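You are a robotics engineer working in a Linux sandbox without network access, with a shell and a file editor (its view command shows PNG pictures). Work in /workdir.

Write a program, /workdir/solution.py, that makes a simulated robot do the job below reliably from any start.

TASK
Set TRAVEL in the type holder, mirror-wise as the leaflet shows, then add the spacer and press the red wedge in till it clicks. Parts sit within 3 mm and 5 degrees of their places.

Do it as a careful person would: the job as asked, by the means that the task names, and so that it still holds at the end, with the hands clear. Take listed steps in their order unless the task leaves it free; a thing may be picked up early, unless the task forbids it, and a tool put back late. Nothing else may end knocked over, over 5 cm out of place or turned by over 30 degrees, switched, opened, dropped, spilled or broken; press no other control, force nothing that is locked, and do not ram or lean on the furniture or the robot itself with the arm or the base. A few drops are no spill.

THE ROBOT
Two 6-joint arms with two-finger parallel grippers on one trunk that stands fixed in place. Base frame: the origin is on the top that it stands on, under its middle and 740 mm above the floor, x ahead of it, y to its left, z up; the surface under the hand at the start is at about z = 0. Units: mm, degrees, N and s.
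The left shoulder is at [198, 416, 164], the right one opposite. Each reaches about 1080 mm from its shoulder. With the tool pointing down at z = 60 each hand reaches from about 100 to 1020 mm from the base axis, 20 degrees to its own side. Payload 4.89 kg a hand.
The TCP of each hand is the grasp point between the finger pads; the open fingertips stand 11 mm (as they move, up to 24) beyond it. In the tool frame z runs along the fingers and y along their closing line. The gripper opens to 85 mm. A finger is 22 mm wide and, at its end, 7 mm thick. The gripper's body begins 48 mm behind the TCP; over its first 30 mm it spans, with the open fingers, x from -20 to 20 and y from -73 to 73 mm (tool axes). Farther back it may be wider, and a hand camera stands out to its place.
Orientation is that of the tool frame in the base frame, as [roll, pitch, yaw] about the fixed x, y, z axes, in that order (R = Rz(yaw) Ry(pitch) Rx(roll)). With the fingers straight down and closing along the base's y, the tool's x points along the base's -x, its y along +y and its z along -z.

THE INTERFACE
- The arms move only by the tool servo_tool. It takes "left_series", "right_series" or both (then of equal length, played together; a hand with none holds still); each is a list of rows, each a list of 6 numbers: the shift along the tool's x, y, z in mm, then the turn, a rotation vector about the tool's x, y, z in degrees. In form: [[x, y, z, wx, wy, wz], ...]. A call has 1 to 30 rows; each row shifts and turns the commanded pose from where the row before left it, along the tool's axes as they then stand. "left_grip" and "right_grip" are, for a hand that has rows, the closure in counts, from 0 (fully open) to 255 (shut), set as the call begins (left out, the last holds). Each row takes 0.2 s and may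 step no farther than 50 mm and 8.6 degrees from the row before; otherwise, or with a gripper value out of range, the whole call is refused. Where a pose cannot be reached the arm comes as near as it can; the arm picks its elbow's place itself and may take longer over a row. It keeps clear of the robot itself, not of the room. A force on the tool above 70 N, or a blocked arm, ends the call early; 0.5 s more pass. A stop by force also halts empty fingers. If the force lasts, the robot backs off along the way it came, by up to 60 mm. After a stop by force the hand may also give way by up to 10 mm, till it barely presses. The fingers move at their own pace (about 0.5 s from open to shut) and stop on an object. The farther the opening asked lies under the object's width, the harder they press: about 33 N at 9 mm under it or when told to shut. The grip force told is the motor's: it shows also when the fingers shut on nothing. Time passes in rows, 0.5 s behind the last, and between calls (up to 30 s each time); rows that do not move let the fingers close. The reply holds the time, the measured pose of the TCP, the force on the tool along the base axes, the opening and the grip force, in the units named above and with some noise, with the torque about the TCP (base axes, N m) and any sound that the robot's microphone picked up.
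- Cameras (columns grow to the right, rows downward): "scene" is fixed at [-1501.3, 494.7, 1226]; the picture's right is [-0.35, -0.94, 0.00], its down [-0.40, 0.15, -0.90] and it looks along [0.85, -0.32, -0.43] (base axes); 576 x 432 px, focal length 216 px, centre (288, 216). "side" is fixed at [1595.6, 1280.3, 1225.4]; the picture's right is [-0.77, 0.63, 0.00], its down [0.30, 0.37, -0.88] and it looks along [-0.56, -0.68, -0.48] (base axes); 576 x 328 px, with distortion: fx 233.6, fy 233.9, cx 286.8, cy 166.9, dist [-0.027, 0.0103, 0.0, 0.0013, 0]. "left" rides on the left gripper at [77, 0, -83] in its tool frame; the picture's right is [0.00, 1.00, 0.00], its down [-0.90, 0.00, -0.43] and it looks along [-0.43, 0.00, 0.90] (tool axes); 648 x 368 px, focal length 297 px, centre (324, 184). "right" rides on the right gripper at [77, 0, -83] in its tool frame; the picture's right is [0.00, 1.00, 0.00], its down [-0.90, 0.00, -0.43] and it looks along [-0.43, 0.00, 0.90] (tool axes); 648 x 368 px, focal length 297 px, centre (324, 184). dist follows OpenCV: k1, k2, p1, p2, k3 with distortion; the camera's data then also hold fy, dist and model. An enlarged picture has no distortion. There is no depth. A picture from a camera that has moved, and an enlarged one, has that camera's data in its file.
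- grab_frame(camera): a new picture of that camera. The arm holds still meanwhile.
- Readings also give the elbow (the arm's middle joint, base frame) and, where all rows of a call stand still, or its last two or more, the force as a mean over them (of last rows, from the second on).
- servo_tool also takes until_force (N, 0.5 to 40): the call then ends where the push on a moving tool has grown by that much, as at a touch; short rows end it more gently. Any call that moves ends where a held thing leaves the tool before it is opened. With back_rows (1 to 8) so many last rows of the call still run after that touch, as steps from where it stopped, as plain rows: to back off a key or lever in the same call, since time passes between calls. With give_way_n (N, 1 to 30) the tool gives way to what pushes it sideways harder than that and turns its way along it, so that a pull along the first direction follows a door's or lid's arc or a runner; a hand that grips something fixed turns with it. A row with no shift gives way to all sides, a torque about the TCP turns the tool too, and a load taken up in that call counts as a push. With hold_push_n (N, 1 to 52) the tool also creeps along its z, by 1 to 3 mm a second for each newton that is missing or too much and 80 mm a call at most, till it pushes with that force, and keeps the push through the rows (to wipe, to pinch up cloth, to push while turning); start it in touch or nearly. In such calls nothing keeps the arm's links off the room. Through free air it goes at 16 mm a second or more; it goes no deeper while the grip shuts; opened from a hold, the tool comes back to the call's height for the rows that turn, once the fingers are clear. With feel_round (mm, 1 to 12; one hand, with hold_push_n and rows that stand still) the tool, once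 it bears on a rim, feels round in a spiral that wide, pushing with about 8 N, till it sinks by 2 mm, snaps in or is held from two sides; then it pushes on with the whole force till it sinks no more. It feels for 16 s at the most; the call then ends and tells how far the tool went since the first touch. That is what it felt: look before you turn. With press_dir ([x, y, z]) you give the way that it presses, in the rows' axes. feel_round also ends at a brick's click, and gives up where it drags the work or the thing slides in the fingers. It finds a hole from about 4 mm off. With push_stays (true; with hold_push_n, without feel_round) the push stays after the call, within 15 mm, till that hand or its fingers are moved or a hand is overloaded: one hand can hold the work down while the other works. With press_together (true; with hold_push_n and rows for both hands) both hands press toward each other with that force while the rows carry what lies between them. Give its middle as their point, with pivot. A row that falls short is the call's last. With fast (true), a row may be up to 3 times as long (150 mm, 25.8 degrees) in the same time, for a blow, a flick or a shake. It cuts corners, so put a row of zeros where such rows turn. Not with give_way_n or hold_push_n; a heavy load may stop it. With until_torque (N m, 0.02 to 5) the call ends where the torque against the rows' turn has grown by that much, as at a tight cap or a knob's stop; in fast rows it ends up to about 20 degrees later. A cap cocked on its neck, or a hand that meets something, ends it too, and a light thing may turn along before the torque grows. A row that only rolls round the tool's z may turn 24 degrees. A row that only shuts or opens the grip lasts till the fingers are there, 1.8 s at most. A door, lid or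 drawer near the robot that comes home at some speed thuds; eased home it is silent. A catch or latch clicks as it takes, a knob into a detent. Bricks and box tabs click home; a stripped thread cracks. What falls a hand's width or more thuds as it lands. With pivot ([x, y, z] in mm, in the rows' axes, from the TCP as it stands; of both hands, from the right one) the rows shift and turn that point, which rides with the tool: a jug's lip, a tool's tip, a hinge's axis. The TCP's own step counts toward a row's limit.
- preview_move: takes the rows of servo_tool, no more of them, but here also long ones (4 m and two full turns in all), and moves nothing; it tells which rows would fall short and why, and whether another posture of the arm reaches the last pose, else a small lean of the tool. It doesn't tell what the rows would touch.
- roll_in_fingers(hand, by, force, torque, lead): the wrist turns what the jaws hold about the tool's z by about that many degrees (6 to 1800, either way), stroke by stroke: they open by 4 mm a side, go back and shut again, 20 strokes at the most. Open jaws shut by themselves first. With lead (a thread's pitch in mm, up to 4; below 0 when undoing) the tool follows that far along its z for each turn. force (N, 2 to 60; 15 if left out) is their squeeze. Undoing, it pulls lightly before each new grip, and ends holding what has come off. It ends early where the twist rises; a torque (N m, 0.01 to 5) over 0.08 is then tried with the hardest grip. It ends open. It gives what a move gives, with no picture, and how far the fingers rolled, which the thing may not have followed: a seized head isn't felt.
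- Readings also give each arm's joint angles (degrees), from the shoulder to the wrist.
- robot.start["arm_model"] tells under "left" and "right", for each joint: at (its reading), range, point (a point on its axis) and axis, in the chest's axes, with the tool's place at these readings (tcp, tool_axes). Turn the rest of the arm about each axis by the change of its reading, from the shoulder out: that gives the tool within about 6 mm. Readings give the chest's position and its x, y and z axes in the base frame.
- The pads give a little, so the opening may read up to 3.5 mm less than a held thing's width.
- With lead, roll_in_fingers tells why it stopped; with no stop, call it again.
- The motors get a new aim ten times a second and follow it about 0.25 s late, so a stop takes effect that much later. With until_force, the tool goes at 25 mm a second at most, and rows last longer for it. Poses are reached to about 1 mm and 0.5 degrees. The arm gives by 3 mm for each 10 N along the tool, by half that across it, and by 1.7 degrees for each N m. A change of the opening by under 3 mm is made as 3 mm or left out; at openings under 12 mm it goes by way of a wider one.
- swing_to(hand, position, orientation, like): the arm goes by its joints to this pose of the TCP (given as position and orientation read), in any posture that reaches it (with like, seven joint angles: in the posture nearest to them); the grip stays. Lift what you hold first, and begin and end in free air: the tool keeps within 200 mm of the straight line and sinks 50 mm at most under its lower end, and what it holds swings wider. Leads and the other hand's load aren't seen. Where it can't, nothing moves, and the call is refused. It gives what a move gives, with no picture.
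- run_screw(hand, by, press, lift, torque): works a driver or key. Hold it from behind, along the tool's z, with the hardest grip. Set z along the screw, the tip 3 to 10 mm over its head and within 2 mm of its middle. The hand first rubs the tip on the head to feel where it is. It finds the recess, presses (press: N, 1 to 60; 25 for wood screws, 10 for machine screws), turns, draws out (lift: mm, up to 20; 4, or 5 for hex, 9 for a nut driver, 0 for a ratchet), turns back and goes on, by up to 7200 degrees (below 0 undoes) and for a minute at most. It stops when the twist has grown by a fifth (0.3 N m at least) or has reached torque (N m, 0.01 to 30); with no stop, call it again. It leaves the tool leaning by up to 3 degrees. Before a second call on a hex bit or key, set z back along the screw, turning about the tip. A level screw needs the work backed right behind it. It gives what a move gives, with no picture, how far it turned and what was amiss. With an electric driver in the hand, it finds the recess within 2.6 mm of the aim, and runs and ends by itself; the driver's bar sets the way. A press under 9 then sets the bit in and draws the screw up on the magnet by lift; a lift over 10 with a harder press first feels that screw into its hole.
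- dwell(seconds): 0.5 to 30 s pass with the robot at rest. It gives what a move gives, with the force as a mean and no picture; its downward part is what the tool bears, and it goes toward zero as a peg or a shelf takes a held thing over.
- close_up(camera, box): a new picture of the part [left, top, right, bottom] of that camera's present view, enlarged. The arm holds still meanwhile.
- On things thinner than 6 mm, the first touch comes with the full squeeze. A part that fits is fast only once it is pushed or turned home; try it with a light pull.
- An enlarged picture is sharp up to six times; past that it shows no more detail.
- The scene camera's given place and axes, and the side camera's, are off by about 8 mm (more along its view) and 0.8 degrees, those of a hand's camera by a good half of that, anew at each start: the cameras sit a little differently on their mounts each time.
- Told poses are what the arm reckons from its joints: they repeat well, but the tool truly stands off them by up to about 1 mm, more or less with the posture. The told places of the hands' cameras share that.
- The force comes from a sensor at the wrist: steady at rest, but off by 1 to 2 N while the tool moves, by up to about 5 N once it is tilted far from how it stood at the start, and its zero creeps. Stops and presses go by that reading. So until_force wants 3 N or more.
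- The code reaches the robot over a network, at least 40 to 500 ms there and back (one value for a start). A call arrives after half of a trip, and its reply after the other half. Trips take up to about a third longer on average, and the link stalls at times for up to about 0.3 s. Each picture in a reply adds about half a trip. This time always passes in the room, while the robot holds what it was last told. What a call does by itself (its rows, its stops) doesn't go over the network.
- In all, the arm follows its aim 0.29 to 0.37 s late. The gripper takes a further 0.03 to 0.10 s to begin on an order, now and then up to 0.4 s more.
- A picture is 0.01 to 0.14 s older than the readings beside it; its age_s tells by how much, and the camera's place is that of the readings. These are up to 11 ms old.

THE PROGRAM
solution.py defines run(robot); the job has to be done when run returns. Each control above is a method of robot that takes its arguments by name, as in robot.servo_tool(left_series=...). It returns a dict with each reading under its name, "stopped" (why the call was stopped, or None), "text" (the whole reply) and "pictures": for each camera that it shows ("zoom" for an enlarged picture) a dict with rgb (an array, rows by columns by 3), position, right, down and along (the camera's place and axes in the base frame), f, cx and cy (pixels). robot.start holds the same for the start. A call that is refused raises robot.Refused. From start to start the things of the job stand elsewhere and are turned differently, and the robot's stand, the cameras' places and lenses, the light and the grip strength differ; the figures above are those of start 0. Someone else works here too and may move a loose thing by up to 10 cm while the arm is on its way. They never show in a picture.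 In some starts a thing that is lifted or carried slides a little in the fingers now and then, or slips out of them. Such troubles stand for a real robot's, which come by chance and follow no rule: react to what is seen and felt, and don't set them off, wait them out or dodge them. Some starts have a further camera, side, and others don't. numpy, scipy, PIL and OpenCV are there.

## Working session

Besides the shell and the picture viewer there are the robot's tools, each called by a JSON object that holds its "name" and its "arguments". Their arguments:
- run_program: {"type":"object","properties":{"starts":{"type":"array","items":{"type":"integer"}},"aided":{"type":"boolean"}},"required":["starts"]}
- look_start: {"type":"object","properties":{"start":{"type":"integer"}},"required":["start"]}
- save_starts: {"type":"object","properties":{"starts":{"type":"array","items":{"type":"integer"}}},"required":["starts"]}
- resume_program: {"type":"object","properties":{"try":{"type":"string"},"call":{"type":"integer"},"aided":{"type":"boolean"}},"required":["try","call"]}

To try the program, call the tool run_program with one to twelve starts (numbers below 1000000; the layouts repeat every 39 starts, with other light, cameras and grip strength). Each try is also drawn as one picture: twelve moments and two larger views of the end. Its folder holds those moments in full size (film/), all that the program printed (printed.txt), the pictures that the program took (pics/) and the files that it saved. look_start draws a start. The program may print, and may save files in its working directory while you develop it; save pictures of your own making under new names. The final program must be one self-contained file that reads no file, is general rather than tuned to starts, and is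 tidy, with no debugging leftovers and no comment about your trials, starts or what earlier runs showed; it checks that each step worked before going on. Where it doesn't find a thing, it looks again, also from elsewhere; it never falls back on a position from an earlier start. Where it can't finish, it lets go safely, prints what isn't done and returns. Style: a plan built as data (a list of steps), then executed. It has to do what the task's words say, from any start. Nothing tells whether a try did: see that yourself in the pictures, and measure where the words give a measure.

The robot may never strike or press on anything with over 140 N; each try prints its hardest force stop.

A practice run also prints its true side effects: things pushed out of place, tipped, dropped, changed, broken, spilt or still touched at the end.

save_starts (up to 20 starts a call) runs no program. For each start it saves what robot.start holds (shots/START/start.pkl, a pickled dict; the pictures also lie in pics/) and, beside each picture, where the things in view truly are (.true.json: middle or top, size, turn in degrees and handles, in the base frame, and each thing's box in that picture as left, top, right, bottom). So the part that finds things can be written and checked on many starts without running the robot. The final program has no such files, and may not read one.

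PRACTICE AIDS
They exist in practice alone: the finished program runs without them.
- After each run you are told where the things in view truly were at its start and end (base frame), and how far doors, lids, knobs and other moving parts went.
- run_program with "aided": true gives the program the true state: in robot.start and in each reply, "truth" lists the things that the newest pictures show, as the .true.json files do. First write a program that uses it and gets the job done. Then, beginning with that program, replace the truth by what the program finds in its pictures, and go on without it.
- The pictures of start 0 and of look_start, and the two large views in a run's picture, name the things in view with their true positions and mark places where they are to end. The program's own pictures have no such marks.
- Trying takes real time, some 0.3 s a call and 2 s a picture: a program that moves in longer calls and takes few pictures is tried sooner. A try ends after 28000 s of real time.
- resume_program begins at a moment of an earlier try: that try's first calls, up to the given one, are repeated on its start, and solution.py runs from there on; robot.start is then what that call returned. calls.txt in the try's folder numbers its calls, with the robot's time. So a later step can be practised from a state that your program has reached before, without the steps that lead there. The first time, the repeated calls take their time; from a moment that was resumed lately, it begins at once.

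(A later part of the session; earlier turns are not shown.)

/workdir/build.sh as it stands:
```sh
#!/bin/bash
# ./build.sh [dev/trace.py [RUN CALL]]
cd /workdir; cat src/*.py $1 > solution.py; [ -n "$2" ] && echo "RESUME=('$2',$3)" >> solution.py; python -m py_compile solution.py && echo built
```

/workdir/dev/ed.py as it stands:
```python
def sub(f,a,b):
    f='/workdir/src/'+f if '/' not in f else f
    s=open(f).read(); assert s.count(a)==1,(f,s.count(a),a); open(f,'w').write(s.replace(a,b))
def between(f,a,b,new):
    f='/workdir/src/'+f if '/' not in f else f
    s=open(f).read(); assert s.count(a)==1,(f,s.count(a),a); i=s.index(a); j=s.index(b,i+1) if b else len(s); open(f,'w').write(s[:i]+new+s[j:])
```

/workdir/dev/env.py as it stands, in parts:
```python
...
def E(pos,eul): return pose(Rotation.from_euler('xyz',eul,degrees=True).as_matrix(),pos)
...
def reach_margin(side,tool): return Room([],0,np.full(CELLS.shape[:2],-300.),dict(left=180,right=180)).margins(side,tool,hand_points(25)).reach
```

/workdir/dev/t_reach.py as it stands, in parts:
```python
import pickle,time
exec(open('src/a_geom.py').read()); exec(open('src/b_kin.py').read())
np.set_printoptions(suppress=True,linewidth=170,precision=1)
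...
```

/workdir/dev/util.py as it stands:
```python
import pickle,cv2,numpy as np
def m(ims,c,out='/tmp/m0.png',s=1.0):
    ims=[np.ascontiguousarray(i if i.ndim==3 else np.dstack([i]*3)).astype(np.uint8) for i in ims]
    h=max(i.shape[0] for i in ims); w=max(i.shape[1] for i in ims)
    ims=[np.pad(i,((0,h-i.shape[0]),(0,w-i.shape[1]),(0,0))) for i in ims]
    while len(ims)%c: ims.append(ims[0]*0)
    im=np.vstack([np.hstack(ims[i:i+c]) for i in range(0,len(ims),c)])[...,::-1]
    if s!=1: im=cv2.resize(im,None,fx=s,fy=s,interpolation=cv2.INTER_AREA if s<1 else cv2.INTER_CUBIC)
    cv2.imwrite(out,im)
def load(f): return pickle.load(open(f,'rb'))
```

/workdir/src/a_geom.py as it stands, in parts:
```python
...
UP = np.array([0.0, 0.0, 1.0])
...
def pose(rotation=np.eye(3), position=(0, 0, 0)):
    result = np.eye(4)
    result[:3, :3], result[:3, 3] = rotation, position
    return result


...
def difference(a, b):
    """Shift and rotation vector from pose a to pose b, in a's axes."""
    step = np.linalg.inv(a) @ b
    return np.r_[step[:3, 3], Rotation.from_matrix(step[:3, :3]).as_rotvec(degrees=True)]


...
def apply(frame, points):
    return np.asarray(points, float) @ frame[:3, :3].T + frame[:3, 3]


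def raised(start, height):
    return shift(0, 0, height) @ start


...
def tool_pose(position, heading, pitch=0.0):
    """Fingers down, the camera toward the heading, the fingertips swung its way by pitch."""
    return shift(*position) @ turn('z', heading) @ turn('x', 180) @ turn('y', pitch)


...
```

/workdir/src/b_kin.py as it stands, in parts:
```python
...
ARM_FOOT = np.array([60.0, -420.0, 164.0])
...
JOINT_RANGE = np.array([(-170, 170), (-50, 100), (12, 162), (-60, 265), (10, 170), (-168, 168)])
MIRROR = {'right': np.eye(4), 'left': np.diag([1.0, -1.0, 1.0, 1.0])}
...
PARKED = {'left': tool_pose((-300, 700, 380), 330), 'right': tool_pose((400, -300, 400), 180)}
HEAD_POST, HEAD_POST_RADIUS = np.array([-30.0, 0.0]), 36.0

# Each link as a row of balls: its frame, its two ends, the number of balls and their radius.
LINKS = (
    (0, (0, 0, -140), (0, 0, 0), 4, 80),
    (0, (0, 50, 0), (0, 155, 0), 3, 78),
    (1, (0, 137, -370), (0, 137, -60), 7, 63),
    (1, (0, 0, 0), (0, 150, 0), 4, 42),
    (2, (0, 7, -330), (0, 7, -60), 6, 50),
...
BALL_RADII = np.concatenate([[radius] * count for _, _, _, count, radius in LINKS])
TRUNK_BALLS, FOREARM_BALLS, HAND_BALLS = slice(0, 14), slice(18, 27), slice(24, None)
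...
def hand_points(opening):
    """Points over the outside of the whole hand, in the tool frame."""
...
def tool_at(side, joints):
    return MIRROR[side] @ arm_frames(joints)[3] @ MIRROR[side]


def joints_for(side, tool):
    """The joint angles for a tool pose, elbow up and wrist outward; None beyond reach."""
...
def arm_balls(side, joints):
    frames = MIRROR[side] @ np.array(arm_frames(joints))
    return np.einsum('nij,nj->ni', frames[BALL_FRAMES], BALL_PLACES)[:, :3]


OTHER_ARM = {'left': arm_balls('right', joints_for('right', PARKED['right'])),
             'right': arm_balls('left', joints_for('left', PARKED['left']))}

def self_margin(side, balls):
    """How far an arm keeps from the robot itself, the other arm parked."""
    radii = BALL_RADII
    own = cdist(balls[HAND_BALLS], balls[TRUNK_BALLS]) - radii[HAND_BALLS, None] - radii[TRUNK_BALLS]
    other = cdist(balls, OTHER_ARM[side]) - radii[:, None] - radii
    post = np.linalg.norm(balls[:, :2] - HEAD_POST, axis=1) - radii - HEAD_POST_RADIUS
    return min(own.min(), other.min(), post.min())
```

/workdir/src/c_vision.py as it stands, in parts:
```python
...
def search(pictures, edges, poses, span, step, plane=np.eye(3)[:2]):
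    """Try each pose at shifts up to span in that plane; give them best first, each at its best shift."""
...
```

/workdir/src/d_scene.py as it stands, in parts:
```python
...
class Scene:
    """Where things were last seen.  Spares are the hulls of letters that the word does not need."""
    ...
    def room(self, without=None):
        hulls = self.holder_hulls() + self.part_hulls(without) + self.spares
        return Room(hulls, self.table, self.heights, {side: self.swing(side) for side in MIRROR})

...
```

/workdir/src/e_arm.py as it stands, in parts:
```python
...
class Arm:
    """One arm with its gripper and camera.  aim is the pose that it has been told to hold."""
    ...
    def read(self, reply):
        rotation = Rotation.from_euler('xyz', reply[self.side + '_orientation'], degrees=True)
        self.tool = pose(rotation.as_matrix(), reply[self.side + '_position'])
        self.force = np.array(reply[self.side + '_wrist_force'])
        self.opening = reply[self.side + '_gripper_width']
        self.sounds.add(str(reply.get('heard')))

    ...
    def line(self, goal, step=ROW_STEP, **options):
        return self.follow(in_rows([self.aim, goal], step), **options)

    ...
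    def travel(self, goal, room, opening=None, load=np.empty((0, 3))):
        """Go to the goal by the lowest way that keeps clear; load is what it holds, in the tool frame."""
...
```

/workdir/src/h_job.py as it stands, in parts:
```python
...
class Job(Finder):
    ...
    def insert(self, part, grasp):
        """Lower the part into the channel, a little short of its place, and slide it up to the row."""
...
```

{"name": "run_program", "arguments": {"starts": [35], "aided": true}}

```text
start 35: the program ran to its end; ended at 60 s after 705 calls; force stops 0; side effects: none; picture: runs/026_start35/film.png
truly, at the start (base frame, mm): brass letter t type middle [447.0, 371.0, 17.0], turned -118.0 degrees; brass letter r type middle [426.0, 239.0, 17.0], turned 62.0 degrees; brass letter a type middle [523.0, 330.0, 17.0], turned 62.0 degrees; brass letter v type middle [428.0, 334.0, 17.0], turned -118.0 degrees; brass letter e type middle [504.0, 293.0, 17.0], turned -118.0 degrees; brass letter l type middle [485.0, 351.0, 17.0], turned -28.0 degrees; foil stamp leaflet middle [541.0, 20.0, 133.0], turned -136.0 degrees; brass letter n type middle [466.0, 314.0, 17.0], turned -118.0 degrees; type case middle [456.0, 295.0, 6.0], turned -118.0 degrees; brass letter w type middle [408.0, 297.0, 17.0], turned 62.0 degrees; brass letter p type middle [446.0, 276.0, 17.0], turned -118.0 degrees
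truly, at the end (base frame, mm): brass letter t type middle [447.0, 371.0, 17.0], turned -118.0 degrees; brass letter r type middle [426.0, 239.0, 17.0], turned 62.0 degrees; brass letter a type middle [523.0, 330.0, 17.0], turned 62.0 degrees; brass letter v type middle [428.0, 334.0, 17.0], turned -118.0 degrees; brass letter e type middle [504.0, 293.0, 17.0], turned -118.0 degrees; brass letter l type middle [485.0, 351.0, 17.0], turned -28.0 degrees; steel spacer middle [162.0, 106.0, 10.0], turned 10.0 degrees; brass letter y type middle [388.0, 260.0, 17.0], turned -118.0 degrees; brass letter w type middle [408.0, 297.0, 17.0], turned 62.0 degrees; brass letter p type middle [446.0, 276.0, 17.0], turned -118.0 degrees; brass letter k type middle [464.0, 219.0, 17.0], turned -28.0 degrees
left hand would fall short: row 15, 16, 17, 18, 19, 20, 21, 22, 23, 24, 25, 26, 27, 28, 29, 30 (row 15: the arm would meet the robot's body; short by 5.0 mm and 0.0 degrees; no clear posture reaches the last pose from here)
left hand would fall short: row 15, 16, 17, 18, 19, 20, 21, 22, 23, 24, 25, 26, 27, 28, 29, 30 (row 15: the arm would meet the robot's body; short by 3.0 mm and 0.0 degrees; no clear posture reaches the last pose from here; it does with the tool turned by [-8.0, -29.0, 0.0] degrees about the base axes)
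```

```bash
cd /workdir && cat > dev/fit_mast.py <<'E'
exec(open('/workdir/dev/env.py').read())
import re
data=load('runs/026_start35/probe3.pkl'); S=[]; why=Counter()
for side,poses,t in data:
    mm=re.search(r'\(row (\d+): ([^;]*)',t); k=int(mm.group(1)) if mm else 31; w=mm.group(2) if mm else ''
    why[w]+=1
    for i in range(1,min(k,30)+1):
        j=joints_for(side,poses[i])
        if j is None: continue
        bad=i==k
        if bad and 'body' not in w: continue
        if not bad and i<k-2 and i%3: continue
        S.append((j,bad,poses[i],k))
print(why)
d0,_=load('dev/reach.pkl')
for side,poses,k,w in d0:
    for i in range(6,min(k,30)+1,2):
        j=joints_for(side,poses[i])
        if j is not None and i<k: S.append((j,False,MIRROR[side]@MIRROR['left']@poses[i],k))
B=np.array([arm_balls('left',s[0]) for s in S]); bad=np.array([s[1] for s in S]); print(len(S),bad.sum())
def seg(P,a,b):
    a,b=np.array(a,float),np.array(b,float); t=np.clip((P-a)@(b-a)/((b-a)@(b-a)),0,1); return np.linalg.norm(P-a-t[...,None]*(b-a),axis=-1)
def G(q):
    return np.minimum(seg(B,(q[0],0,100),(q[1],0,700))-q[2], seg(B,(q[3],0,0),(q[4],0,q[5]))-q[6])-BALL_RADII
def res(q):
    g=G(q).min(1); return np.r_[np.where(bad,np.maximum(g,0)*2,np.maximum(-g,0)),(q-q0)*.1]
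q0=np.array([-7,-157,25,0,-20,100,45.])
q=least_squares(res,q0,loss='soft_l1',f_scale=3).x; print(q)
g=G(q).min(1); print('bad',np.percentile(g[bad],[5,25,50,80,90,95,100]),'ok',np.percentile(g[~bad],[0,.3,1,5]))
print(Counter(G(q).argmin(1)[bad]))
old=(np.linalg.norm(B[...,:2]-HEAD_POST,axis=-1)-BALL_RADII-HEAD_POST_RADIUS).min(1); print('old bad',np.percentile(old[bad],[5,25,50,80,90,95,100]),'ok',np.percentile(old[~bad],[0,.3,1,5]))
for i in np.where(bad&(g>8))[0][:25]: print(S[i][2][:3,3].round(),S[i][0].round(),S[i][3],round(g[i]),G(q)[i].argmin())
print('strict')
for i in np.where(~bad&(g<-15))[0][:25]: print(S[i][2][:3,3].round(),S[i][0].round(),round(g[i]),G(q)[i].argmin())
E
python dev/fit_mast.py
```

```text
Counter({"the arm would meet the robot's body": 678, '': 20, 'joint 6 at its end (1 is at the shoulder)': 1, 'the arm would meet the other arm': 1})
9167 678
[  -1.66 -135.81   10.78   -6.47   -3.08   65.51   43.34]
bad [-22.45 -13.05  -7.03   3.54   7.68  10.21  48.19] ok [-25.63 -16.2  -11.38  -0.45]
Counter({np.int64(34): 309, np.int64(31): 222, np.int64(32): 51, np.int64(27): 40, np.int64(28): 17, np.int64(29): 16, np.int64(30): 13, np.int64(26): 5, np.int64(24): 4, np.int64(25): 1})
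old bad [-68.74 -40.98 -23.27   0.43  16.56  24.09  71.39] ok [-89.41 -72.11 -59.63 -33.23]
[110.  -6.  25.] [ 47.  33. 160. 228.  60. -35.] 16 30 31
[86. 38. 63.] [ 33.  -5. 160. 155.  45. -90.] 13 16 34
[-50.  89. 160.] [  68.  -14.  130.   96.   67. -133.] 17 8 31
[-76.  61. 250.] [ 59. -27. 131.  90.  47.  70.] 19 17 31
[99. 28. 63.] [ 34.  -1. 160. 165.  45. -81.] 12 24 34
[ -9.  89. 110.] [ 65.  -5. 130.  99.  74.  30.] 17 11 31
[ 81. -47.  42.] [ 67.  10. 137. 160.  83. -29.] 15 10 31
[ 75. -60.  42.] [ 52.  22. 150. 197.  52. -52.] 11 11 31
[62. 85. 42.] [  28.  -10.  159.  130.   49. -118.] 11 26 34
[-92.  80. 250.] [  63.  -23.  127.   81.   50. -124.] 15 15 31
[-91.  59. 160.] [  62.  -22.  145.  116.   45. -100.] 19 12 31
[-95.  38. 110.] [ 88.  -9. 141. 145.  82. -30.] 22 9 30
[ 22.  59. 160.] [ 74. -16. 132. 116.  90.  53.] 19 10 31
[-23.  52. 380.] [ 82. -19. 101.  82.  90.  20.] 16 8 31
[ 37.  36. 160.] [ 73. -12. 129. 117.  90.  30.] 19 8 31
[79. 35. 42.] [ 68.  16. 118. 104.  92.  -3.] 14 9 34
[-14.  78. 160.] [  80.  -18.  133.  115.   90. -129.] 15 9 31
[ 26.   6. 250.] [ 76. -12. 115. 103.  90. -19.] 25 9 31
[-82.  82. 380.] [101. -15.  99.  79. 104. 106.] 17 9 27
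[ -5.  21. 380.] [ 80. -15.  98.  83.  90.   4.] 19 9 31
[ 19.  30. 250.] [75.  2. 99. 72. 89.  2.] 16 12 34
[  9.  73. 160.] [ 66.   5. 113.  75.  77.  14.] 17 17 31
[-65.  71. 110.] [ 78. -15. 143. 132.  76. 107.] 19 12 31
[ -5. -16. 380.] [ 78. -26. 117. 120.  84. 170.] 29 10 31
[ 40.  27. 250.] [ 79.   3.  99.  73. 100. -17.] 22 13 26
strict
[ 10.  59. 250.] [ 86. -16. 119. 100. 105.  98.] -16 27
[-80.  52.  63.] [ 91.   0. 136. 136.  90.  12.] -16 27
[  5.  62. 380.] [ 96. -15. 101.  81. 120. -79.] -17 28
[-89.  43.  42.] [ 92.   5. 136. 141.  90. -47.] -17 27
[53. 77. 42.] [ 79.   1. 140. 138. 104. 105.] -15 27
[-48.  33. 380.] [ 86. -15.  98.  83.  90. 172.] -23 31
[-112.   89.  250.] [  80.  -14.  116.   82.   67. -134.] -18 30
[ 49.  43. 380.] [ 97. -15. 108.  90. 135.  93.] -18 29
[-40.  33. 380.] [ 85. -15.  98.  83.  90.  -4.] -16 31
[-99.  61.  42.] [  75.    2.  142.  133.   62. -112.] -17 30
[ 58.  51. 110.] [ 79.   7. 117.  98. 105. 153.] -17 26
[ 51.  44. 110.] [ 80.   8. 116.  98. 104. 154.] -24 26
[-93. 126.  63.] [ 79.  -2. 136. 109.  73.  33.] -16 28
[-45.  34. 380.] [ 86. -15.  98.  83.  90. -12.] -20 31
[-74.  52.  63.] [ 90.  -0. 137. 136.  90.  90.] -18 27
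[-50.  77. 250.] [ 83. -13. 113.  86.  85.  18.] -19 30
[  9. 143.  25.] [ 71.  14. 128.  97.  89.   1.] -16 31
[-42.  55. 110.] [ 85.  -8. 135. 126.  90. -39.] -18 29
[-57. 107. 380.] [ 92. -15.  96.  67.  97. -26.] -18 27
[-18.  49. 160.] [ 81. -13. 130. 117.  90. 117.] -20 31
[-31. 137.  25.] [ 69.  12. 131. 100.  77.  13.] -17 31
[  2.  18. 380.] [  95.  -17.  107.  101.  118. -112.] -18 31
[-61.  57.  63.] [ 88.  -2. 138. 136.  90. -98.] -16 27
[ 93. -33.  42.] [ 76.  14. 124. 134. 104. 107.] -17 26
[ 84. -30.  42.] [ 77.  14. 124. 134. 104. 108.] -21 26
```

```bash
cd /workdir && cat >> dev/fit_mast.py <<'E'
print('-----')
hp=hand_points(26); hp=hp[::3]
HP=np.array([apply(tool_at('left',s[0]),hp) for s in S]).astype(np.float32)
def G2(q):
    Bl=B[:,:27]
    d=lambda P: np.stack([seg(P,(q[0],0,100),(q[1],0,700))-q[2], seg(P,(q[3],0,0),(q[4],0,q[5]))-q[6]],-1)
    return np.concatenate([d(HP).min(1),(d(Bl)-BALL_RADII[:27,None]).min(1)],1)
def res(q):
    g=G2(q).min(1); return np.r_[np.where(bad,np.maximum(g,0)*2,np.maximum(-g,0)),(q-q0)*.1]
q=least_squares(res,q0,loss='soft_l1',f_scale=3,max_nfev=15).x; print(q)
GG=G2(q); g=GG.min(1); print('bad',np.percentile(g[bad],[5,25,50,80,90,95,100]),'ok',np.percentile(g[~bad],[0,.3,1,5])); print(Counter(GG.argmin(1)[bad]))
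for i in np.where(bad&(g>8))[0][:25]: print(S[i][2][:3,3].round(),S[i][0].round(),S[i][3],round(g[i]),GG[i].round())
E
python dev/fit_mast.py | sed -n '/-----/,$p'
```

```text
-----
[   0.93 -141.7    12.37    8.72    0.75   46.65   47.3 ]
bad [-12.25  -8.16  -4.53   0.4    2.86   4.73  58.12] ok [-27.52 -10.1   -6.48   1.58]
Counter({np.int64(0): 483, np.int64(1): 185, np.int64(2): 10})
[86. 38. 63.] [ 33.  -5. 160. 155.  45. -90.] 13 19 [ 65.  19. 183. 189.]
[99. 28. 63.] [ 34.  -1. 160. 165.  45. -81.] 12 24 [ 71.  24. 180. 190.]
[46. 52. 63.] [ 49. -11. 155. 148.  60.  99.] 11 9 [ 22.   9. 155. 196.]
[62. 85. 42.] [  28.  -10.  159.  130.   49. -118.] 11 31 [ 90.  31. 193. 182.]
[-58.  45. 380.] [ 61. -43. 128. 110.  51. 127.] 20 9 [  9. 269. 198. 247.]
[-84.  41. 250.] [ 77. -30. 136. 126.  68. -46.] 22 9 [  9. 149. 150. 287.]
[-83. 115.  25.] [ 86.   1. 140. 128.  84.  25.] 14 9 [  9.  30.  74. 167.]
[-102.   -2.  250.] [100. -16. 140. 168. 101.  11.] 27 14 [ 14. 153. 145. 257.]
[-109.   16.   42.] [ 95.   9. 131. 140.  90. -56.] 25 9 [  9.  30.  27. 143.]
[ 38.  39. 110.] [  45.   -6.  138.  106.   52. -128.] 13 8 [ 14.   8. 156. 211.]
[ 17.  51. 110.] [ 65. -15. 142. 130.  75. -77.] 18 9 [ 17.   9. 113. 225.]
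[101.  63. 110.] [ 25. -29. 159. 129.  45. -91.] 10 58 [ 77.  58. 190. 178.]
```

```bash
cd /workdir && cat > /tmp/t2.py <<'E'
exec(open('/workdir/dev/env.py').read())
for pos,eul in (([124,284.3,60.7],[180,-45,-149.8]),([124,284.3,25.7],[180,-45,-149.8]),([124.5,284,139.2],[180,-45.3,-150.3]),([124.5,284,110],[180,-45.3,-150.3])):
    t=E(pos,eul); print(reach_margin('right',t),joints_for('right',t))
data,LJ=load('dev/reach.pkl')
print(Counter((s,w) for s,p,k,w in data))
E
python /tmp/t2.py; grep -h "left the tool" runs/02[2-5]*/log.txt | grep send | cut -c1-110
```

```text
18.86575063042011 [65.57 56.03 49.72 66.56 65.84 26.65]
19.60871137075509 [65.57 57.87 51.49 70.17 65.84 26.65]
25.833652172438406 [65.4  53.14 43.6  57.38 65.49 26.82]
20.361540203108802 [65.4  53.97 46.36 60.96 65.49 26.82]
Counter({('left', "the arm would meet the robot's body"): 193, ('right', 'the arm would meet the other arm'): 128, ('right', "the arm would meet the robot's body"): 71, ('right', 'joint 3 at its end (1 is at the shoulder'): 66, ('left', ''): 22, ('left', "the arm can't take that pose from this posture"): 18, ('left', 'joint 6 at its end (1 is at the shoulder'): 5, ('right', 'the arm is stretched'): 2})
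  94.6      send left 6 open None {} -> [357.1 578.2  92.5][179.9   0.  -72.4] miss [ 0.5  0.3 -0.4] F [-0.4  
 377.9      send right 16 open None {} -> [188.6 338.7  88.9][179.8   9.8  -0.1] miss [-0.4  0.3 -0.5] F [0.4 
 244.5      send left 14 open None {} -> [ 85.1 133.8  81.2][179.9   0.4  71.7] miss [-16.2   5.1  -0.1] F [ 0
 336.2      send right 27 open None {} -> [251.3 249.   81.3][147.4   7.1 168.9] miss [-46.7  61.3 -55.6] F [-
  81.5      send left 6 open None {} -> [276.4 693.   92.2][180.    0.1 107.6] miss [ 0.2  0.3 -0.1] F [-0.8  
 212.0      send left 6 open None {} -> [360.5 287.8  88.3][-180.     0.1  157.5] miss [ 0.2  0.2 -0.5] F [-1.
 306.6      send right 30 open None {} -> [214.7 363.1  89.8][179.9   0.  -62.9] miss [ 43.2 -89.7   6.6] F [ 
 348.1      send right 27 open None {} -> [282.7 425.5  96.7][180.    0.1 137.6] miss [-14.7 -37.7   2.9] F [0
 315.6      send right 30 open None {} -> [257.8 408.4 219.8][170.4   6.2 176.3] miss [0.3 0.3 0.2] F [ 1.6 -0
 371.5      send right 6 open None {} -> [431.2 278.1  77.3][ 179.6   15.  -145.1] miss [ 0.4 -0.1  1.6] F [ 1
 514.4      send left 6 open None {} -> [195.7 711.5  80.6][179.9   0.  -82.3] miss [0.4 0.4 6.6] F [ 1.  -0.6
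 536.2      send left 6 open None {} -> [193.2 712.8  87. ][-180.     0.1  -86.2] miss [0.1 0.2 0.1] F [ 1.5  
 835.3      send right 14 open None {} -> [235.9 480.1 150.6][179.9  39.7 -93.9] miss [-19.  -16.7 -51.3] F [ 
 372.8      send left 6 open None {} -> [ 74.8 150.5  87.5][ 179.7    0.1 -179.9] miss [ 0.1  0.5 -0.4] F [ 0.
 512.8      send right 30 open None {} -> [291.4 407.7  77.8][ 179.3   -6.1 -149.8] miss [51.8 -2.3 -1.4] F [-
 141.0      send left 6 open None {} -> [194.2 546.2  85.1][-179.7  -29.9 -178.5] miss [ 0.2 -0.4 -0.7] F [-0.
 476.9      send right 19 open None {} -> [312.9 372.8  94.4][179.8   0.3 122. ] miss [-37.7  43.1   4.8] F [ 
 512.2      send right 12 open None {} -> [304.1 377.4 110.3][-179.8   -0.3  123.1] miss [-33.   34.3 -11.1] F
 585.9      send right 30 open None {} -> [353.3 326.8  90.2][180.    0.1 142.5] miss [ 84.  -83.3   9. ] F [ 
 675.8      send right 19 open None {} -> [318.7 380.6  94.2][179.9   0.  124.9] miss [-44.8  48.9   5. ] F [ 
 796.1      send right 27 open None {} -> [363.8 299.5  78.5][-176.7    9.   121.2] miss [ -4.6 -16.2   0.9] F
 301.8      send right 6 open None {} -> [ 99.  209.9  87.9][-179.9  -10.  -179.8] miss [-0.5  0.3  0.1] F [1.
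 343.1      send right 6 open None {} -> [136.8 209.6  75.6][-179.8  -45.1 -179.8] miss [-0.1 -0.  -0. ] F [0.
```

```bash
cd /workdir && cat > dev/probe4.py <<'E'

import pickle
def run(robot):
    L = Arm(robot, 'left'); R = Arm(robot, 'right'); room=Scene().room()
    rng = np.random.default_rng(3); out = []
    def up(A, z): A.line(raised(A.aim, z - A.aim[2, 3]))
    up(L, 400); up(R, 400); R.travel(PARKED['right'],room)
    L.travel(tool_pose((400, 420, 400), 180),room,26)
    def probe(A, a, b):
        j0, j1 = joints_for(A.side, A.aim), joints_for(A.side, a)
        if j1 is None or abs(j1[5]) > 150: return
        poses = [tool_at(A.side, j0 + (j1 - j0) * k / 6) for k in range(6)] + [pose(a[:3, :3], a[:3, 3] + (b - a[:3, 3]) * k / 24) for k in range(25)]
        if any((j:=joints_for(A.side,p)) is None or np.any(j!=np.clip(j,*JOINT_RANGE.T)) or self_margin(A.side,arm_balls(A.side,j))<10 for p in poses[:7]): return
        t = robot.preview_move(**{A.side + '_series': [difference(p, q).tolist() for p, q in zip(poses, poses[1:])]})['text']
        out.append((A.side, poses, t))
    B=np.array([60,420,0.])
    def one(A,lo,hi):
        az = rng.uniform(lo,hi); e = np.array([np.cos(az), np.sin(az), 0]); z = rng.choice([25, 30, 42, 63, 80, 110, 160, 250]) * UP
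        probe(A, tool_pose(B + 290 * e + z, rng.uniform(0, 360), rng.choice([0, 0, 15, -15, 30, -30, 45, -45, 60, -60])), B + 60 * e + z)
    while len(out)<600: one(L,-1.7,1.5)
    L.travel(PARKED['left'],room); R.travel(tool_pose((300, 100, 350), 230), room, 26)
    while len(out)<1400: one(R,-1.9,0.4)
    pickle.dump(out, open('probe4.pkl', 'wb'))
E
./build.sh dev/probe4.py
```

```text
built
```

{"name": "run_program", "arguments": {"starts": [32], "aided": true}}

```text
start 32: the program ran to its end; ended at 571 s after 1407 calls; force stops 0; side effects: none; picture: runs/027_start32/film.png
truly, at the start (base frame, mm): brass letter t type middle [313.0, 637.0, 17.0], turned -69.0 degrees; brass letter r type middle [399.0, 536.0, 17.0], turned 111.0 degrees; brass letter a type middle [393.0, 669.0, 17.0], turned 111.0 degrees; brass letter v type middle [328.0, 598.0, 17.0], turned -69.0 degrees; brass letter e type middle [408.0, 629.0, 17.0], turned -69.0 degrees; brass letter l type middle [353.0, 653.0, 17.0], turned 21.0 degrees; steel spacer middle [375.0, 273.0, 10.0], turned 73.0 degrees; red locking wedge middle [213.0, 352.0, 4.0], turned -85.0 degrees; brass letter y type middle [359.0, 520.0, 17.0], turned -69.0 degrees; brass letter w type middle [343.0, 559.0, 17.0], turned 111.0 degrees; brass letter p type middle [383.0, 575.0, 17.0], turned -69.0 degrees; brass letter n type middle [368.0, 614.0, 17.0], turned -69.0 degrees; brass letter k type middle [439.0, 551.0, 17.0], turned 21.0 degrees; brass letter f type middle [423.0, 590.0, 17.0], turned -69.0 degrees; type case middle [376.0, 594.0, 6.0], turned -69.0 degrees; passport cover middle [410.0, 35.0, 5.0], turned -94.0 degrees
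truly, at the end (base frame, mm): brass letter t type middle [313.0, 637.0, 17.0], turned -69.0 degrees; brass letter r type middle [399.0, 536.0, 17.0], turned 111.0 degrees; brass letter a type middle [393.0, 669.0, 17.0], turned 111.0 degrees; brass letter v type middle [328.0, 598.0, 17.0], turned -69.0 degrees; brass letter e type middle [408.0, 629.0, 17.0], turned -69.0 degrees; brass letter l type middle [353.0, 653.0, 17.0], turned 21.0 degrees; steel spacer middle [375.0, 273.0, 10.0], turned 73.0 degrees; red locking wedge middle [213.0, 352.0, 4.0], turned -85.0 degrees; wooden thumb middle [285.0, -89.0, 44.0], turned -90.0 degrees; passport cover middle [410.0, 35.0, 5.0], turned -94.0 degrees; medium wooden finger middle [285.0, -139.0, 50.0], turned -90.0 degrees; short wooden finger middle [285.0, -185.0, 42.0], turned -90.0 degrees; foil order slip middle [535.0, 30.0, 0.0], turned -96.0 degrees; long wooden finger middle [285.0, -231.0, 56.0], turned -90.0 degrees; finger block middle [285.0, -185.0, 10.0], turned -90.0 degrees; wooden palm middle [420.0, -213.0, 57.0], turned -90.0 degrees
```

```bash
cd /workdir && cat > dev/fit_self.py <<'E'
exec(open('/workdir/dev/env.py').read())
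import re
S=[]; why=Counter()
def add(side,poses,k,w):
    why[side,w]+=1
    for i in range(1,min(k,30)+1):
        j=joints_for(side,poses[i])
        if j is None or np.any(j!=np.clip(j,*JOINT_RANGE.T)): continue
        bad=i==k
        if bad and ('meet' not in w or k<8): continue
        if not bad and i<k-1 and (i+k)%7: continue
        S.append((side,j,bad,poses[i],k))
for f in ('runs/026_start35/probe3.pkl','runs/027_start32/probe4.pkl'):
    for side,poses,t in load(f):
        mm=re.search(r'\(row (\d+): ([^;]*)',t); add(side,poses,int(mm.group(1)) if mm else 31,mm.group(2) if mm else '')
for e in load('dev/reach.pkl')[0]: add(*e)
print(why,len(S))
pickle.dump(S,open('dev/self.pkl','wb'))
bad=np.array([s[2] for s in S]); right=np.array([s[0]=='right' for s in S])
g=np.array([self_margin(s[0],arm_balls(s[0],s[1])) for s in S])
for mk in (~right,right): print('bad',np.percentile(g[bad&mk],[5,25,50,80,90,95,99,100]),'ok',np.percentile(g[~bad&mk],[0,.3,1,5]))
for i in np.where(bad&right&(g>8))[0][:40]:
    s=S[i]; D=cdist(arm_balls(s[0],s[1]),OTHER_ARM[s[0]])-BALL_RADII[:,None]-BALL_RADII; print(s[3][:3,3].round(),s[1].round(),round(g[i]),np.unravel_index(D.argmin(),D.shape))
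E
python dev/fit_self.py
```

```text
Counter({('left', "the arm would meet the robot's body"): 1463, ('right', 'the arm would meet the other arm'): 601, ('right', "the arm would meet the robot's body"): 391, ('right', 'joint 3 at its end (1 is at the shoulder'): 66, ('left', ''): 44, ('left', "the arm can't take that pose from this posture"): 24, ('right', 'joint 3 at its end (1 is at the shoulder)'): 6, ('left', 'joint 6 at its end (1 is at the shoulder'): 5, ('right', 'the arm is stretched'): 3, ('left', 'joint 6 at its end (1 is at the shoulder)'): 1, ('left', 'the arm would meet the other arm'): 1}) 11023
bad [-60.45 -25.64  -8.06  -0.2    7.24  16.44  28.83  38.66] ok [-89.41 -73.57 -62.08 -32.74]
bad [-29.16 -16.08  -8.5    0.87   8.73  10.35  20.2   32.6 ] ok [-81.37 -28.83 -21.91 -10.01]
[149. 329.  63.] [ 68.  37.  97. 160.  74. -30.] 9 (np.int64(34), np.int64(1))
[196. 344.  25.] [ 72.  44.  82. 141.  95.  19.] 12 (np.int64(31), np.int64(2))
[168. 353. 160.] [ 75.  38.  71. 120. 100.  42.] 8 (np.int64(31), np.int64(3))
[129. 270.  25.] [68. 49. 65. 88. 75. 27.] 19 (np.int64(31), np.int64(2))
[191. 459.  30.] [ 66.  57.  60. 130.  63. -62.] 19 (np.int64(34), np.int64(0))
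[ 76. 275.  25.] [ 64.  44.  82. 104.  50.  57.] 28 (np.int64(34), np.int64(0))
[131. 315.  63.] [ 60.  45. 108. 198.  45. 145.] 9 (np.int64(34), np.int64(1))
[ 69. 293.  42.] [  64.   42.   88.  117.   46. -107.] 10 (np.int64(34), np.int64(0))
[140. 322.  42.] [  62.   52.   64.   89.   52. -129.] 10 (np.int64(34), np.int64(0))
[153. 334.  80.] [ 73.  46. 106. 212.  91.   0.] 9 (np.int64(34), np.int64(1))
[185. 444.  42.] [ 59.  60.  65. 133.  30. -81.] 10 (np.int64(34), np.int64(0))
[187. 423.  63.] [ 64.  54.  88. 197.  61. -19.] 9 (np.int64(34), np.int64(1))
[110. 303.  63.] [ 61.  38.  94. 135.  45. -87.] 9 (np.int64(34), np.int64(1))
[ 37. 285.  25.] [  63.   44.   94.  123.   31. -108.] 19 (np.int64(34), np.int64(0))
[ 69. 264.  30.] [64. 53. 67. 73. 47. 32.] 24 (np.int64(31), np.int64(1))
[187. 409.  63.] [ 60.  50.  76. 139.  47. -71.] 9 (np.int64(34), np.int64(1))
[175. 330.  30.] [ 71.  42.  87. 143.  91.   5.] 13 (np.int64(31), np.int64(2))
[149. 329.  63.] [  65.   48.   65.   98.   64. -122.] 9 (np.int64(34), np.int64(1))
[164. 304.  25.] [ 74.  40.  90. 143.  98.  30.] 17 (np.int64(31), np.int64(2))
[122. 277.  25.] [ 74.  39.  86. 125.  90.  67.] 14 (np.int64(30), np.int64(3))
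[ 69. 293.  42.] [  61.   45.   88.  109.   33. -117.] 10 (np.int64(34), np.int64(0))
[181. 457.  63.] [ 62.  57.  61. 128.  46. -75.] 9 (np.int64(34), np.int64(1))
[ 18. 280.  25.] [ 65.  46.  88. 106.  34.  58.] 16 (np.int64(31), np.int64(1))
[150. 317.  42.] [65. 65. 35. 60. 67. 25.] 20 (np.int64(34), np.int64(0))
[187. 424.  42.] [ 58.  59.  65. 120.  30. -94.] 10 (np.int64(34), np.int64(0))
[197. 419.  42.] [ 67.  49.  78. 153.  74. 151.] 12 (np.int64(31), np.int64(2))
[159. 341.  80.] [60. 66. 33. 51. 48. 31.] 9 (np.int64(34), np.int64(1))
[ 97. 288.  42.] [61. 53. 65. 74. 44. 36.] 20 (np.int64(34), np.int64(0))
[155. 335.  42.] [60. 68. 34. 53. 50. 29.] 10 (np.int64(34), np.int64(0))
[185. 445.  80.] [ 60.  56.  77. 170.  39. -45.] 9 (np.int64(34), np.int64(1))
[ 45. 294.  80.] [ 63.  41.  90. 111.  32.  67.] 9 (np.int64(34), np.int64(1))
[108. 303.  42.] [ 64.  40. 107. 175.  53. -48.] 10 (np.int64(34), np.int64(0))
[147. 327.  80.] [ 66.  35.  96. 153.  69. 139.] 9 (np.int64(34), np.int64(1))
[ 96. 288.  30.] [  64.   48.   74.   94.   52. -130.] 19 (np.int64(34), np.int64(0))
[174. 345.  25.] [ 71.  47. 101. 192.  90.  -0.] 14 (np.int64(34), np.int64(0))
[117. 307.  63.] [ 66.  44.  73. 102.  63.  60.] 9 (np.int64(34), np.int64(1))
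[193. 359.  30.] [ 72.  44.  91. 165.  94.   7.] 11 (np.int64(31), np.int64(2))
[194. 391. 160.] [ 74.  43.  63. 118.  98.  32.] 12 (np.int64(31), np.int64(3))
[156. 336.  42.] [ 69.  40.  97. 165.  78. 159.] 10 (np.int64(34), np.int64(0))
[149. 330.  63.] [ 62.  40. 101. 170.  54. 133.] 9 (np.int64(34), np.int64(1))
```

```bash
cd /workdir && cat > dev/fit_self2.py <<'E'
exec(open('/workdir/dev/env.py').read())
S=load('dev/self.pkl'); bad=np.array([s[2] for s in S]); right=np.array([s[0]=='right' for s in S])
hp=hand_points(26); grp=np.where(hp[:,2]>-48,0,np.where(hp[:,0]>58,2,np.where(hp[:,2]>-79,1,3)))
idx=np.concatenate([[i]*l[3] for i,l in enumerate(LINKS)])
zs=np.array([0,15,30,50,80,120,170,230])
F=[]
for side,j,b,t,k in S:
    B=arm_balls(side,j); P=apply(tool_at(side,j),hp); O=OTHER_ARM[side]
    D1=cdist(P,B[:14]); D2=cdist(P,O[:24])
    hand=np.array([[min(D1[grp==g][:,idx[:14]==l].min(),D2[grp==g][:,idx[:24]==l].min()) if l<3 else D2[grp==g][:,idx[:24]==l].min() for l in range(6)] for g in range(4)])
    rad=np.hypot(P[:,0]-60,np.abs(P[:,1])-420)
    col=np.array([[rad[(grp==g)&(P[:,2]<z1)].min(initial=500) for z1 in zs[1:]] for g in range(4)])
    mast=(np.hypot(P[:,0]-np.interp(P[:,2],(70,700),(6,-142)),P[:,1])-np.interp(P[:,2],(55,100),(49,14)))
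    mast=np.array([mast[grp==g].min() for g in range(4)])
    R=BALL_RADII
    rest=min((cdist(B[24:27],B[:14])-R[24:27,None]-R[:14]).min(),(cdist(B[:27],O)-R[:27,None]-R).min(),
       (np.hypot(B[:27,0]-np.interp(B[:27,2],(70,700),(6,-142)),B[:27,1])-14-R[:27]).min())
    F.append((hand,col,mast,rest))
pickle.dump(F,open('/tmp/F.pkl','wb'))
E
python dev/fit_self2.py; cat > /tmp/t3.py <<'E'
exec(open('/workdir/dev/env.py').read())
S=load('dev/self.pkl'); bad=np.array([s[2] for s in S]); right=np.array([s[0]=='right' for s in S]); F=load('/tmp/F.pkl')
hand,col,mast,rest=[np.array(x) for x in zip(*F)]
def G(q):
    e=q[:4]; return np.c_[(hand[:,:,1:]-e[:,None]-q[4:9]).reshape(len(S),-1),(col-e[:,None]-q[9:16]).reshape(len(S),-1),mast-e-q[16],rest-q[17]]
q0=np.array([0,0,0,0,78,63,50,50,60,80,80,80,80,80,80,60,0,0.])
def res(q):
    g=G(q).min(1); return np.r_[np.where(bad,np.maximum(g,0)*3,np.maximum(-g,0)),(q-q0)*.2]
q=least_squares(res,q0,loss='soft_l1',f_scale=3).x; print(q)
GG=G(q); g=GG.min(1)
for mk in (~right,right): print('bad',np.percentile(g[bad&mk],[5,25,50,80,90,95,99,100]),'ok',np.percentile(g[~bad&mk],[0,.3,1,5]))
print(sorted(Counter(GG.argmin(1)[bad].tolist()).items()))
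for i in np.where(bad&(g>8))[0][:30]: print(S[i][0],S[i][3][:3,3].round(),S[i][1].round(),round(g[i]),GG[i].argmin())
E
python /tmp/t3.py
```

```text
Traceback (most recent call last):
  File "/workdir/dev/fit_self2.py", line 10, in <module>
    hand=np.array([[min(D1[grp==g][:,idx[:14]==l].min(),D2[grp==g][:,idx[:24]==l].min()) if l<3 else D2[grp==g][:,idx[:24]==l].min() for l in range(6)] for g in range(4)])
                                                                                                     ~~~~~~~~~~~~~~~~~~~~~~~~~~~~~^^
ValueError: zero-size array to reduction operation minimum which has no identity
Traceback (most recent call last):
  File "/tmp/t3.py", line 2, in <module>
    S=load('dev/self.pkl'); bad=np.array([s[2] for s in S]); right=np.array([s[0]=='right' for s in S]); F=load('/tmp/F.pkl')
                                                                                                           ~~~~^^^^^^^^^^^^^^
  File "/workdir/dev/util.py", line 10, in load
    def load(f): return pickle.load(open(f,'rb'))
                                    ~~~~^^^^^^^^
FileNotFoundError: [Errno 2] No such file or directory: '/tmp/F.pkl'
```

```bash
cd /workdir && sed -i 's/O\[:24\]/O[:27]/; s/idx\[:24\]/idx[:27]/g' dev/fit_self2.py && python dev/fit_self2.py && python /tmp/t3.py
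```

```text
[ 8.42 -2.63 -7.53  5.4  77.19 83.96 66.98 50.   60.   80.   80.   80.   88.61 71.19 69.57 52.47 -4.27  2.21]
bad [-19.36 -10.55  -5.88  -2.01  -0.17   1.29   4.84  19.32] ok [-40.08 -15.65 -11.37  -3.9 ]
bad [-22.87 -12.24  -7.43  -1.23   2.65   5.87  21.02  33.53] ok [-47.04 -21.18 -13.97  -4.14]
[(0, 71), (1, 19), (5, 94), (6, 16), (10, 139), (11, 14), (15, 28), (16, 42), (17, 58), (18, 1), (23, 219), (24, 22), (25, 43), (26, 38), (30, 115), (31, 55), (32, 83), (33, 19), (37, 19), (38, 15), (39, 45), (40, 13), (44, 1), (45, 15), (46, 52), (47, 27), (48, 301), (49, 162), (50, 66), (51, 127), (52, 293)]
left [-32.  47. 110.] [109.   5. 139. 149. 135. -97.] 9 48
left [125. 395. 250.] [ 44. -37. 136.  51. 132. -31.] 15 0
left [135. 395. 250.] [ 27. -31. 133.  51. 127. -26.] 16 0
left [ 71. 489. 250.] [-40. -45. 139.  51. 138. -39.] 19 0
right [261. 386. 250.] [ 71.  47.  41.  94. 104.  64.] 13 17
right [174. 365. 160.] [ 72.  44.  56. 100.  90.  89.] 12 10
right [110. 371. 250.] [ 61.  35.  78. 119.  30.  97.] 16 0
right [169. 354. 160.] [ 72.  42.  59. 101.  90. 116.] 9 10
right [130. 383. 250.] [ 78.  33.  94. 187.  98.   5.] 14 0
right [ 73. 226.  80.] [71. 62. 38. 42. 74.  9.] 9 46
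right [ 91. 228. 250.] [ 82.  54.  25.  37. 107. -17.] 11 52
right [ 78. 363. 250.] [ 78.  29. 100. 190.  86.  -2.] 24 0
right [181. 210.  63.] [69. 70. 25. 36. 95. -3.] 34 52
right [205. 306.  25.] [ 77.  53. 102. 211. 117.  17.] 23 52
right [ 63. 360. 250.] [ 65.  30.  94. 161.  39. 134.] 21 0
right [247. 339.  25.] [ 73.  55.  96. 208. 114.  15.] 32 30
right [ 75. 362. 250.] [ 79.  29. 100. 190.  91.   0.] 24 0
right [233. 332.  25.] [ 74.  55.  97. 209. 114.  15.] 27 30
right [227. 272. 250.] [ 81.  53.  35.  49. 140. -43.] 17 52
right [ 55. 360. 250.] [ 64.  34.  78. 111.  30.  89.] 22 0
right [245. 419. 250.] [ 71.  47.  43. 102.  97.  29.] 8 17
right [253. 484.  30.] [ 71.  60.  68. 173.  96.   6.] 17 30
right [123. 332. 160.] [ 75.  38.  66. 104.  90.  89.] 9 25
right [ 95. 200.  25.] [71. 63. 45. 49. 81.  5.] 11 52
right [261. 384.  25.] [ 70.  64.  37.  91. 101. 133.] 11 16
right [122. 389. 250.] [ 61.  35.  84. 147.  35. 123.] 12 0
right [ 52. 351. 250.] [ 68.  28.  99. 176.  48. -31.] 30 0
right [ 99. 309. 160.] [ 76.  35.  72. 106.  90. 149.] 17 10
right [255. 362. 250.] [ 71.  46.  42.  89. 105. -98.] 12 17
right [ 87. 356. 250.] [65. 63. 15. 33. 45. 36.] 23 6
```

```bash
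cd /workdir && python - <<'E'
import sys; sys.path.insert(0,'dev')
from ed import *
sub('b_kin.py',"HEAD_POST, HEAD_POST_RADIUS = np.array([-30.0, 0.0]), 36.0\n","")
between('b_kin.py','def self_margin',None,'''def from_uprights(points):
    """Each point's distance from the head's leaning mast and from the arms' feet."""
    x, y, z = points.T
    mast = np.hypot(x - np.interp(z, (70, 700), (6, -142)), y) - np.interp(z, (55, 100), (49, 14))
    foot = np.hypot(x - ARM_FOOT[0], np.abs(y) + ARM_FOOT[1]) - 84
    return np.minimum(mast, np.maximum(foot, z - 120))


def self_margin(side, balls, hand):
    """How far an arm, given by its balls and its hand's points, keeps from the robot itself, the other arm parked."""
    radii = BALL_RADII
    own = cdist(balls[HAND_BALLS], balls[TRUNK_BALLS]) - radii[HAND_BALLS, None] - radii[TRUNK_BALLS]
    other = cdist(balls, OTHER_ARM[side]) - radii[:, None] - radii
    forearm = from_uprights(balls[FOREARM_BALLS]) - radii[FOREARM_BALLS]
    return min(own.min(), other.min(), forearm.min(), from_uprights(hand).min())


''')
E
cat > /tmp/t4.py <<'E'
exec(open('/workdir/dev/env.py').read())
S=load('dev/self.pkl'); bad=np.array([s[2] for s in S]); right=np.array([s[0]=='right' for s in S])
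t=time.time()
g=np.array([self_margin(s[0],arm_balls(s[0],s[1]),apply(s[3],hand_points(26))) for s in S]); print((time.time()-t)/len(S),len(hand_points(26)))
for mk in (~right,right): print('bad',np.percentile(g[bad&mk],[5,25,50,80,90,95,99,100]),'ok',np.percentile(g[~bad&mk],[0,.3,1,5]))
for i in np.where(bad&(g>8))[0][:60]: print(S[i][0],S[i][3][:3,3].round(),S[i][1].round(),round(g[i]))
for pos,eul in (([124,284.3,60.7],[180,-45,-149.8]),([124.5,284,139.2],[180,-45.3,-150.3])):
    t=E(pos,eul); print(self_margin('right',arm_balls('right',joints_for('right',t)),apply(t,hand_points(26))))
t=E([-110.7,40.2,295.4],[180,12,150]); print(self_margin('left',arm_balls('left',joints_for('left',t)),apply(t,hand_points(26))))
E
python /tmp/t4.py
```

```text
0.0001253762695497992 1008
bad [-16.33 -10.4   -6.31  -1.     0.94   3.09   9.31  15.91] ok [-34.66 -16.84 -11.53  -4.6 ]
bad [-29.74 -18.6  -10.01  -0.43   3.18   9.31  20.32  42.76] ok [-33.96 -28.03 -21.35 -10.22]
left [-102.   -2.  250.] [100. -16. 140. 168. 101.  11.] 9
left [ 38.  39. 110.] [  45.   -6.  138.  106.   52. -128.] 12
left [ 17.  51. 110.] [ 65. -15. 142. 130.  75. -77.] 10
left [ 38.  32. 110.] [ 73.  -7. 133. 127.  90. 149.] 9
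left [153. 334.  63.] [ 45. -18. 154. 106. 125. 135.] 9
left [250. 537.  80.] [ -86.  -43.  155.  101.   79. -133.] 9
left [173. 362. 160.] [ 43. -50. 153.  92. 134. -75.] 9
left [186. 407.  63.] [-38. -13. 147.  91. 101. -11.] 9
left [174. 313. 110.] [ 12. -48. 151.  96. 103. 122.] 13
left [187. 419.  63.] [  3. -18. 154. 106. 125. -45.] 9
left [182. 618. 110.] [-112.  -47.  151.   97.   77.   59.] 16
left [187. 420.  42.] [-36.   7. 142.  90. 104.  -8.] 10
left [ 81. 574. 110.] [-116.  -47.  151.   94.  101.  131.] 13
left [141. 518. 160.] [-35. -49. 152.  91. 134. -73.] 9
left [136. 522.  80.] [-92.   0. 140.  81. 103.  -8.] 9
left [187. 429.  63.] [-35.   4. 141.  86. 107. -10.] 9
left [128. 312.  80.] [ 41. -35. 154. 100. 114. -50.] 9
left [ 82. 574. 110.] [-112.  -48.  152.   96.  103.  119.] 13
left [ 75. 546.  63.] [-102.    4.  141.   88.  113.  -14.] 9
left [128. 527.  42.] [-64.   6. 144.  96. 120. -19.] 10
left [135. 317.  63.] [ 39. -33. 157. 106. 115. 127.] 9
left [ 95. 542.  42.] [-73. -12. 155. 112. 124. 137.] 10
right [149. 329.  63.] [ 68.  37.  97. 160.  74. -30.] 9
right [203. 391. 110.] [ 71.  51.  51. 102.  90. -15.] 11
right [168. 353. 160.] [ 75.  38.  71. 120. 100.  42.] 8
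right [ 20. 220. 250.] [85. 55. 24. 34. 98. -8.] 21
right [131. 315.  63.] [ 60.  45. 108. 198.  45. 145.] 9
right [140. 322.  42.] [  62.   52.   64.   89.   52. -129.] 10
right [153. 334.  80.] [ 73.  46. 106. 212.  91.   0.] 9
right [185. 444.  42.] [ 59.  60.  65. 133.  30. -81.] 10
right [110. 303.  63.] [ 61.  38.  94. 135.  45. -87.] 9
right [187. 409.  63.] [ 60.  50.  76. 139.  47. -71.] 9
right [149. 329.  63.] [  65.   48.   65.   98.   64. -122.] 9
right [ 91. 228. 250.] [ 82.  54.  25.  37. 107. -17.] 20
right [181. 457.  63.] [ 62.  57.  61. 128.  46. -75.] 9
right [214. 399. 250.] [70. 52. 28. 80. 90. 63.] 9
right [181. 210.  63.] [69. 70. 25. 36. 95. -3.] 30
right [187. 424.  42.] [ 58.  59.  65. 120.  30. -94.] 10
right [159. 341.  80.] [60. 66. 33. 51. 48. 31.] 9
right [247. 339.  25.] [ 73.  55.  96. 208. 114.  15.] 34
right [155. 335.  42.] [60. 68. 34. 53. 50. 29.] 10
right [185. 445.  80.] [ 60.  56.  77. 170.  39. -45.] 8
right [233. 332.  25.] [ 74.  55.  97. 209. 114.  15.] 29
right [108. 303.  42.] [ 64.  40. 107. 175.  53. -48.] 10
right [147. 327.  80.] [ 66.  35.  96. 153.  69. 139.] 9
right [227. 272. 250.] [ 81.  53.  35.  49. 140. -43.] 31
right [194. 391. 160.] [ 74.  43.  63. 118.  98.  32.] 12
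right [156. 336.  42.] [ 69.  40.  97. 165.  78. 159.] 10
right [149. 330.  63.] [ 62.  40. 101. 170.  54. 133.] 9
right [132. 315.  63.] [ 64.  39.  86. 125.  60.  92.] 9
right [151. 331.  42.] [ 56.  47.  89. 131.  30.  85.] 10
right [150. 330.  80.] [ 68.  36.  97. 158.  74. 151.] 9
right [139. 321.  80.] [  58.   51.   65.   79.   39. -134.] 9
right [261. 384.  25.] [ 70.  64.  37.  91. 101. 133.] 13
right [223. 445. 160.] [  73.   53.   44.  108.   99. -141.] 8
right [132. 316.  80.] [ 64.  37.  87. 127.  60.  96.] 9
right [185. 398.  42.] [ 63.  49.  88. 170.  58. 141.] 10
right [177. 369.  25.] [ 64.  54.  98. 209.  64. -16.] 9
right [136. 318.  80.] [  57.   45.   79.  100.   33. -119.] 9
right [196. 427. 110.] [ 68.  45.  74. 146.  76. 154.] 11
-7.218216662209855
25.833652172438406
4.199808533119448
```

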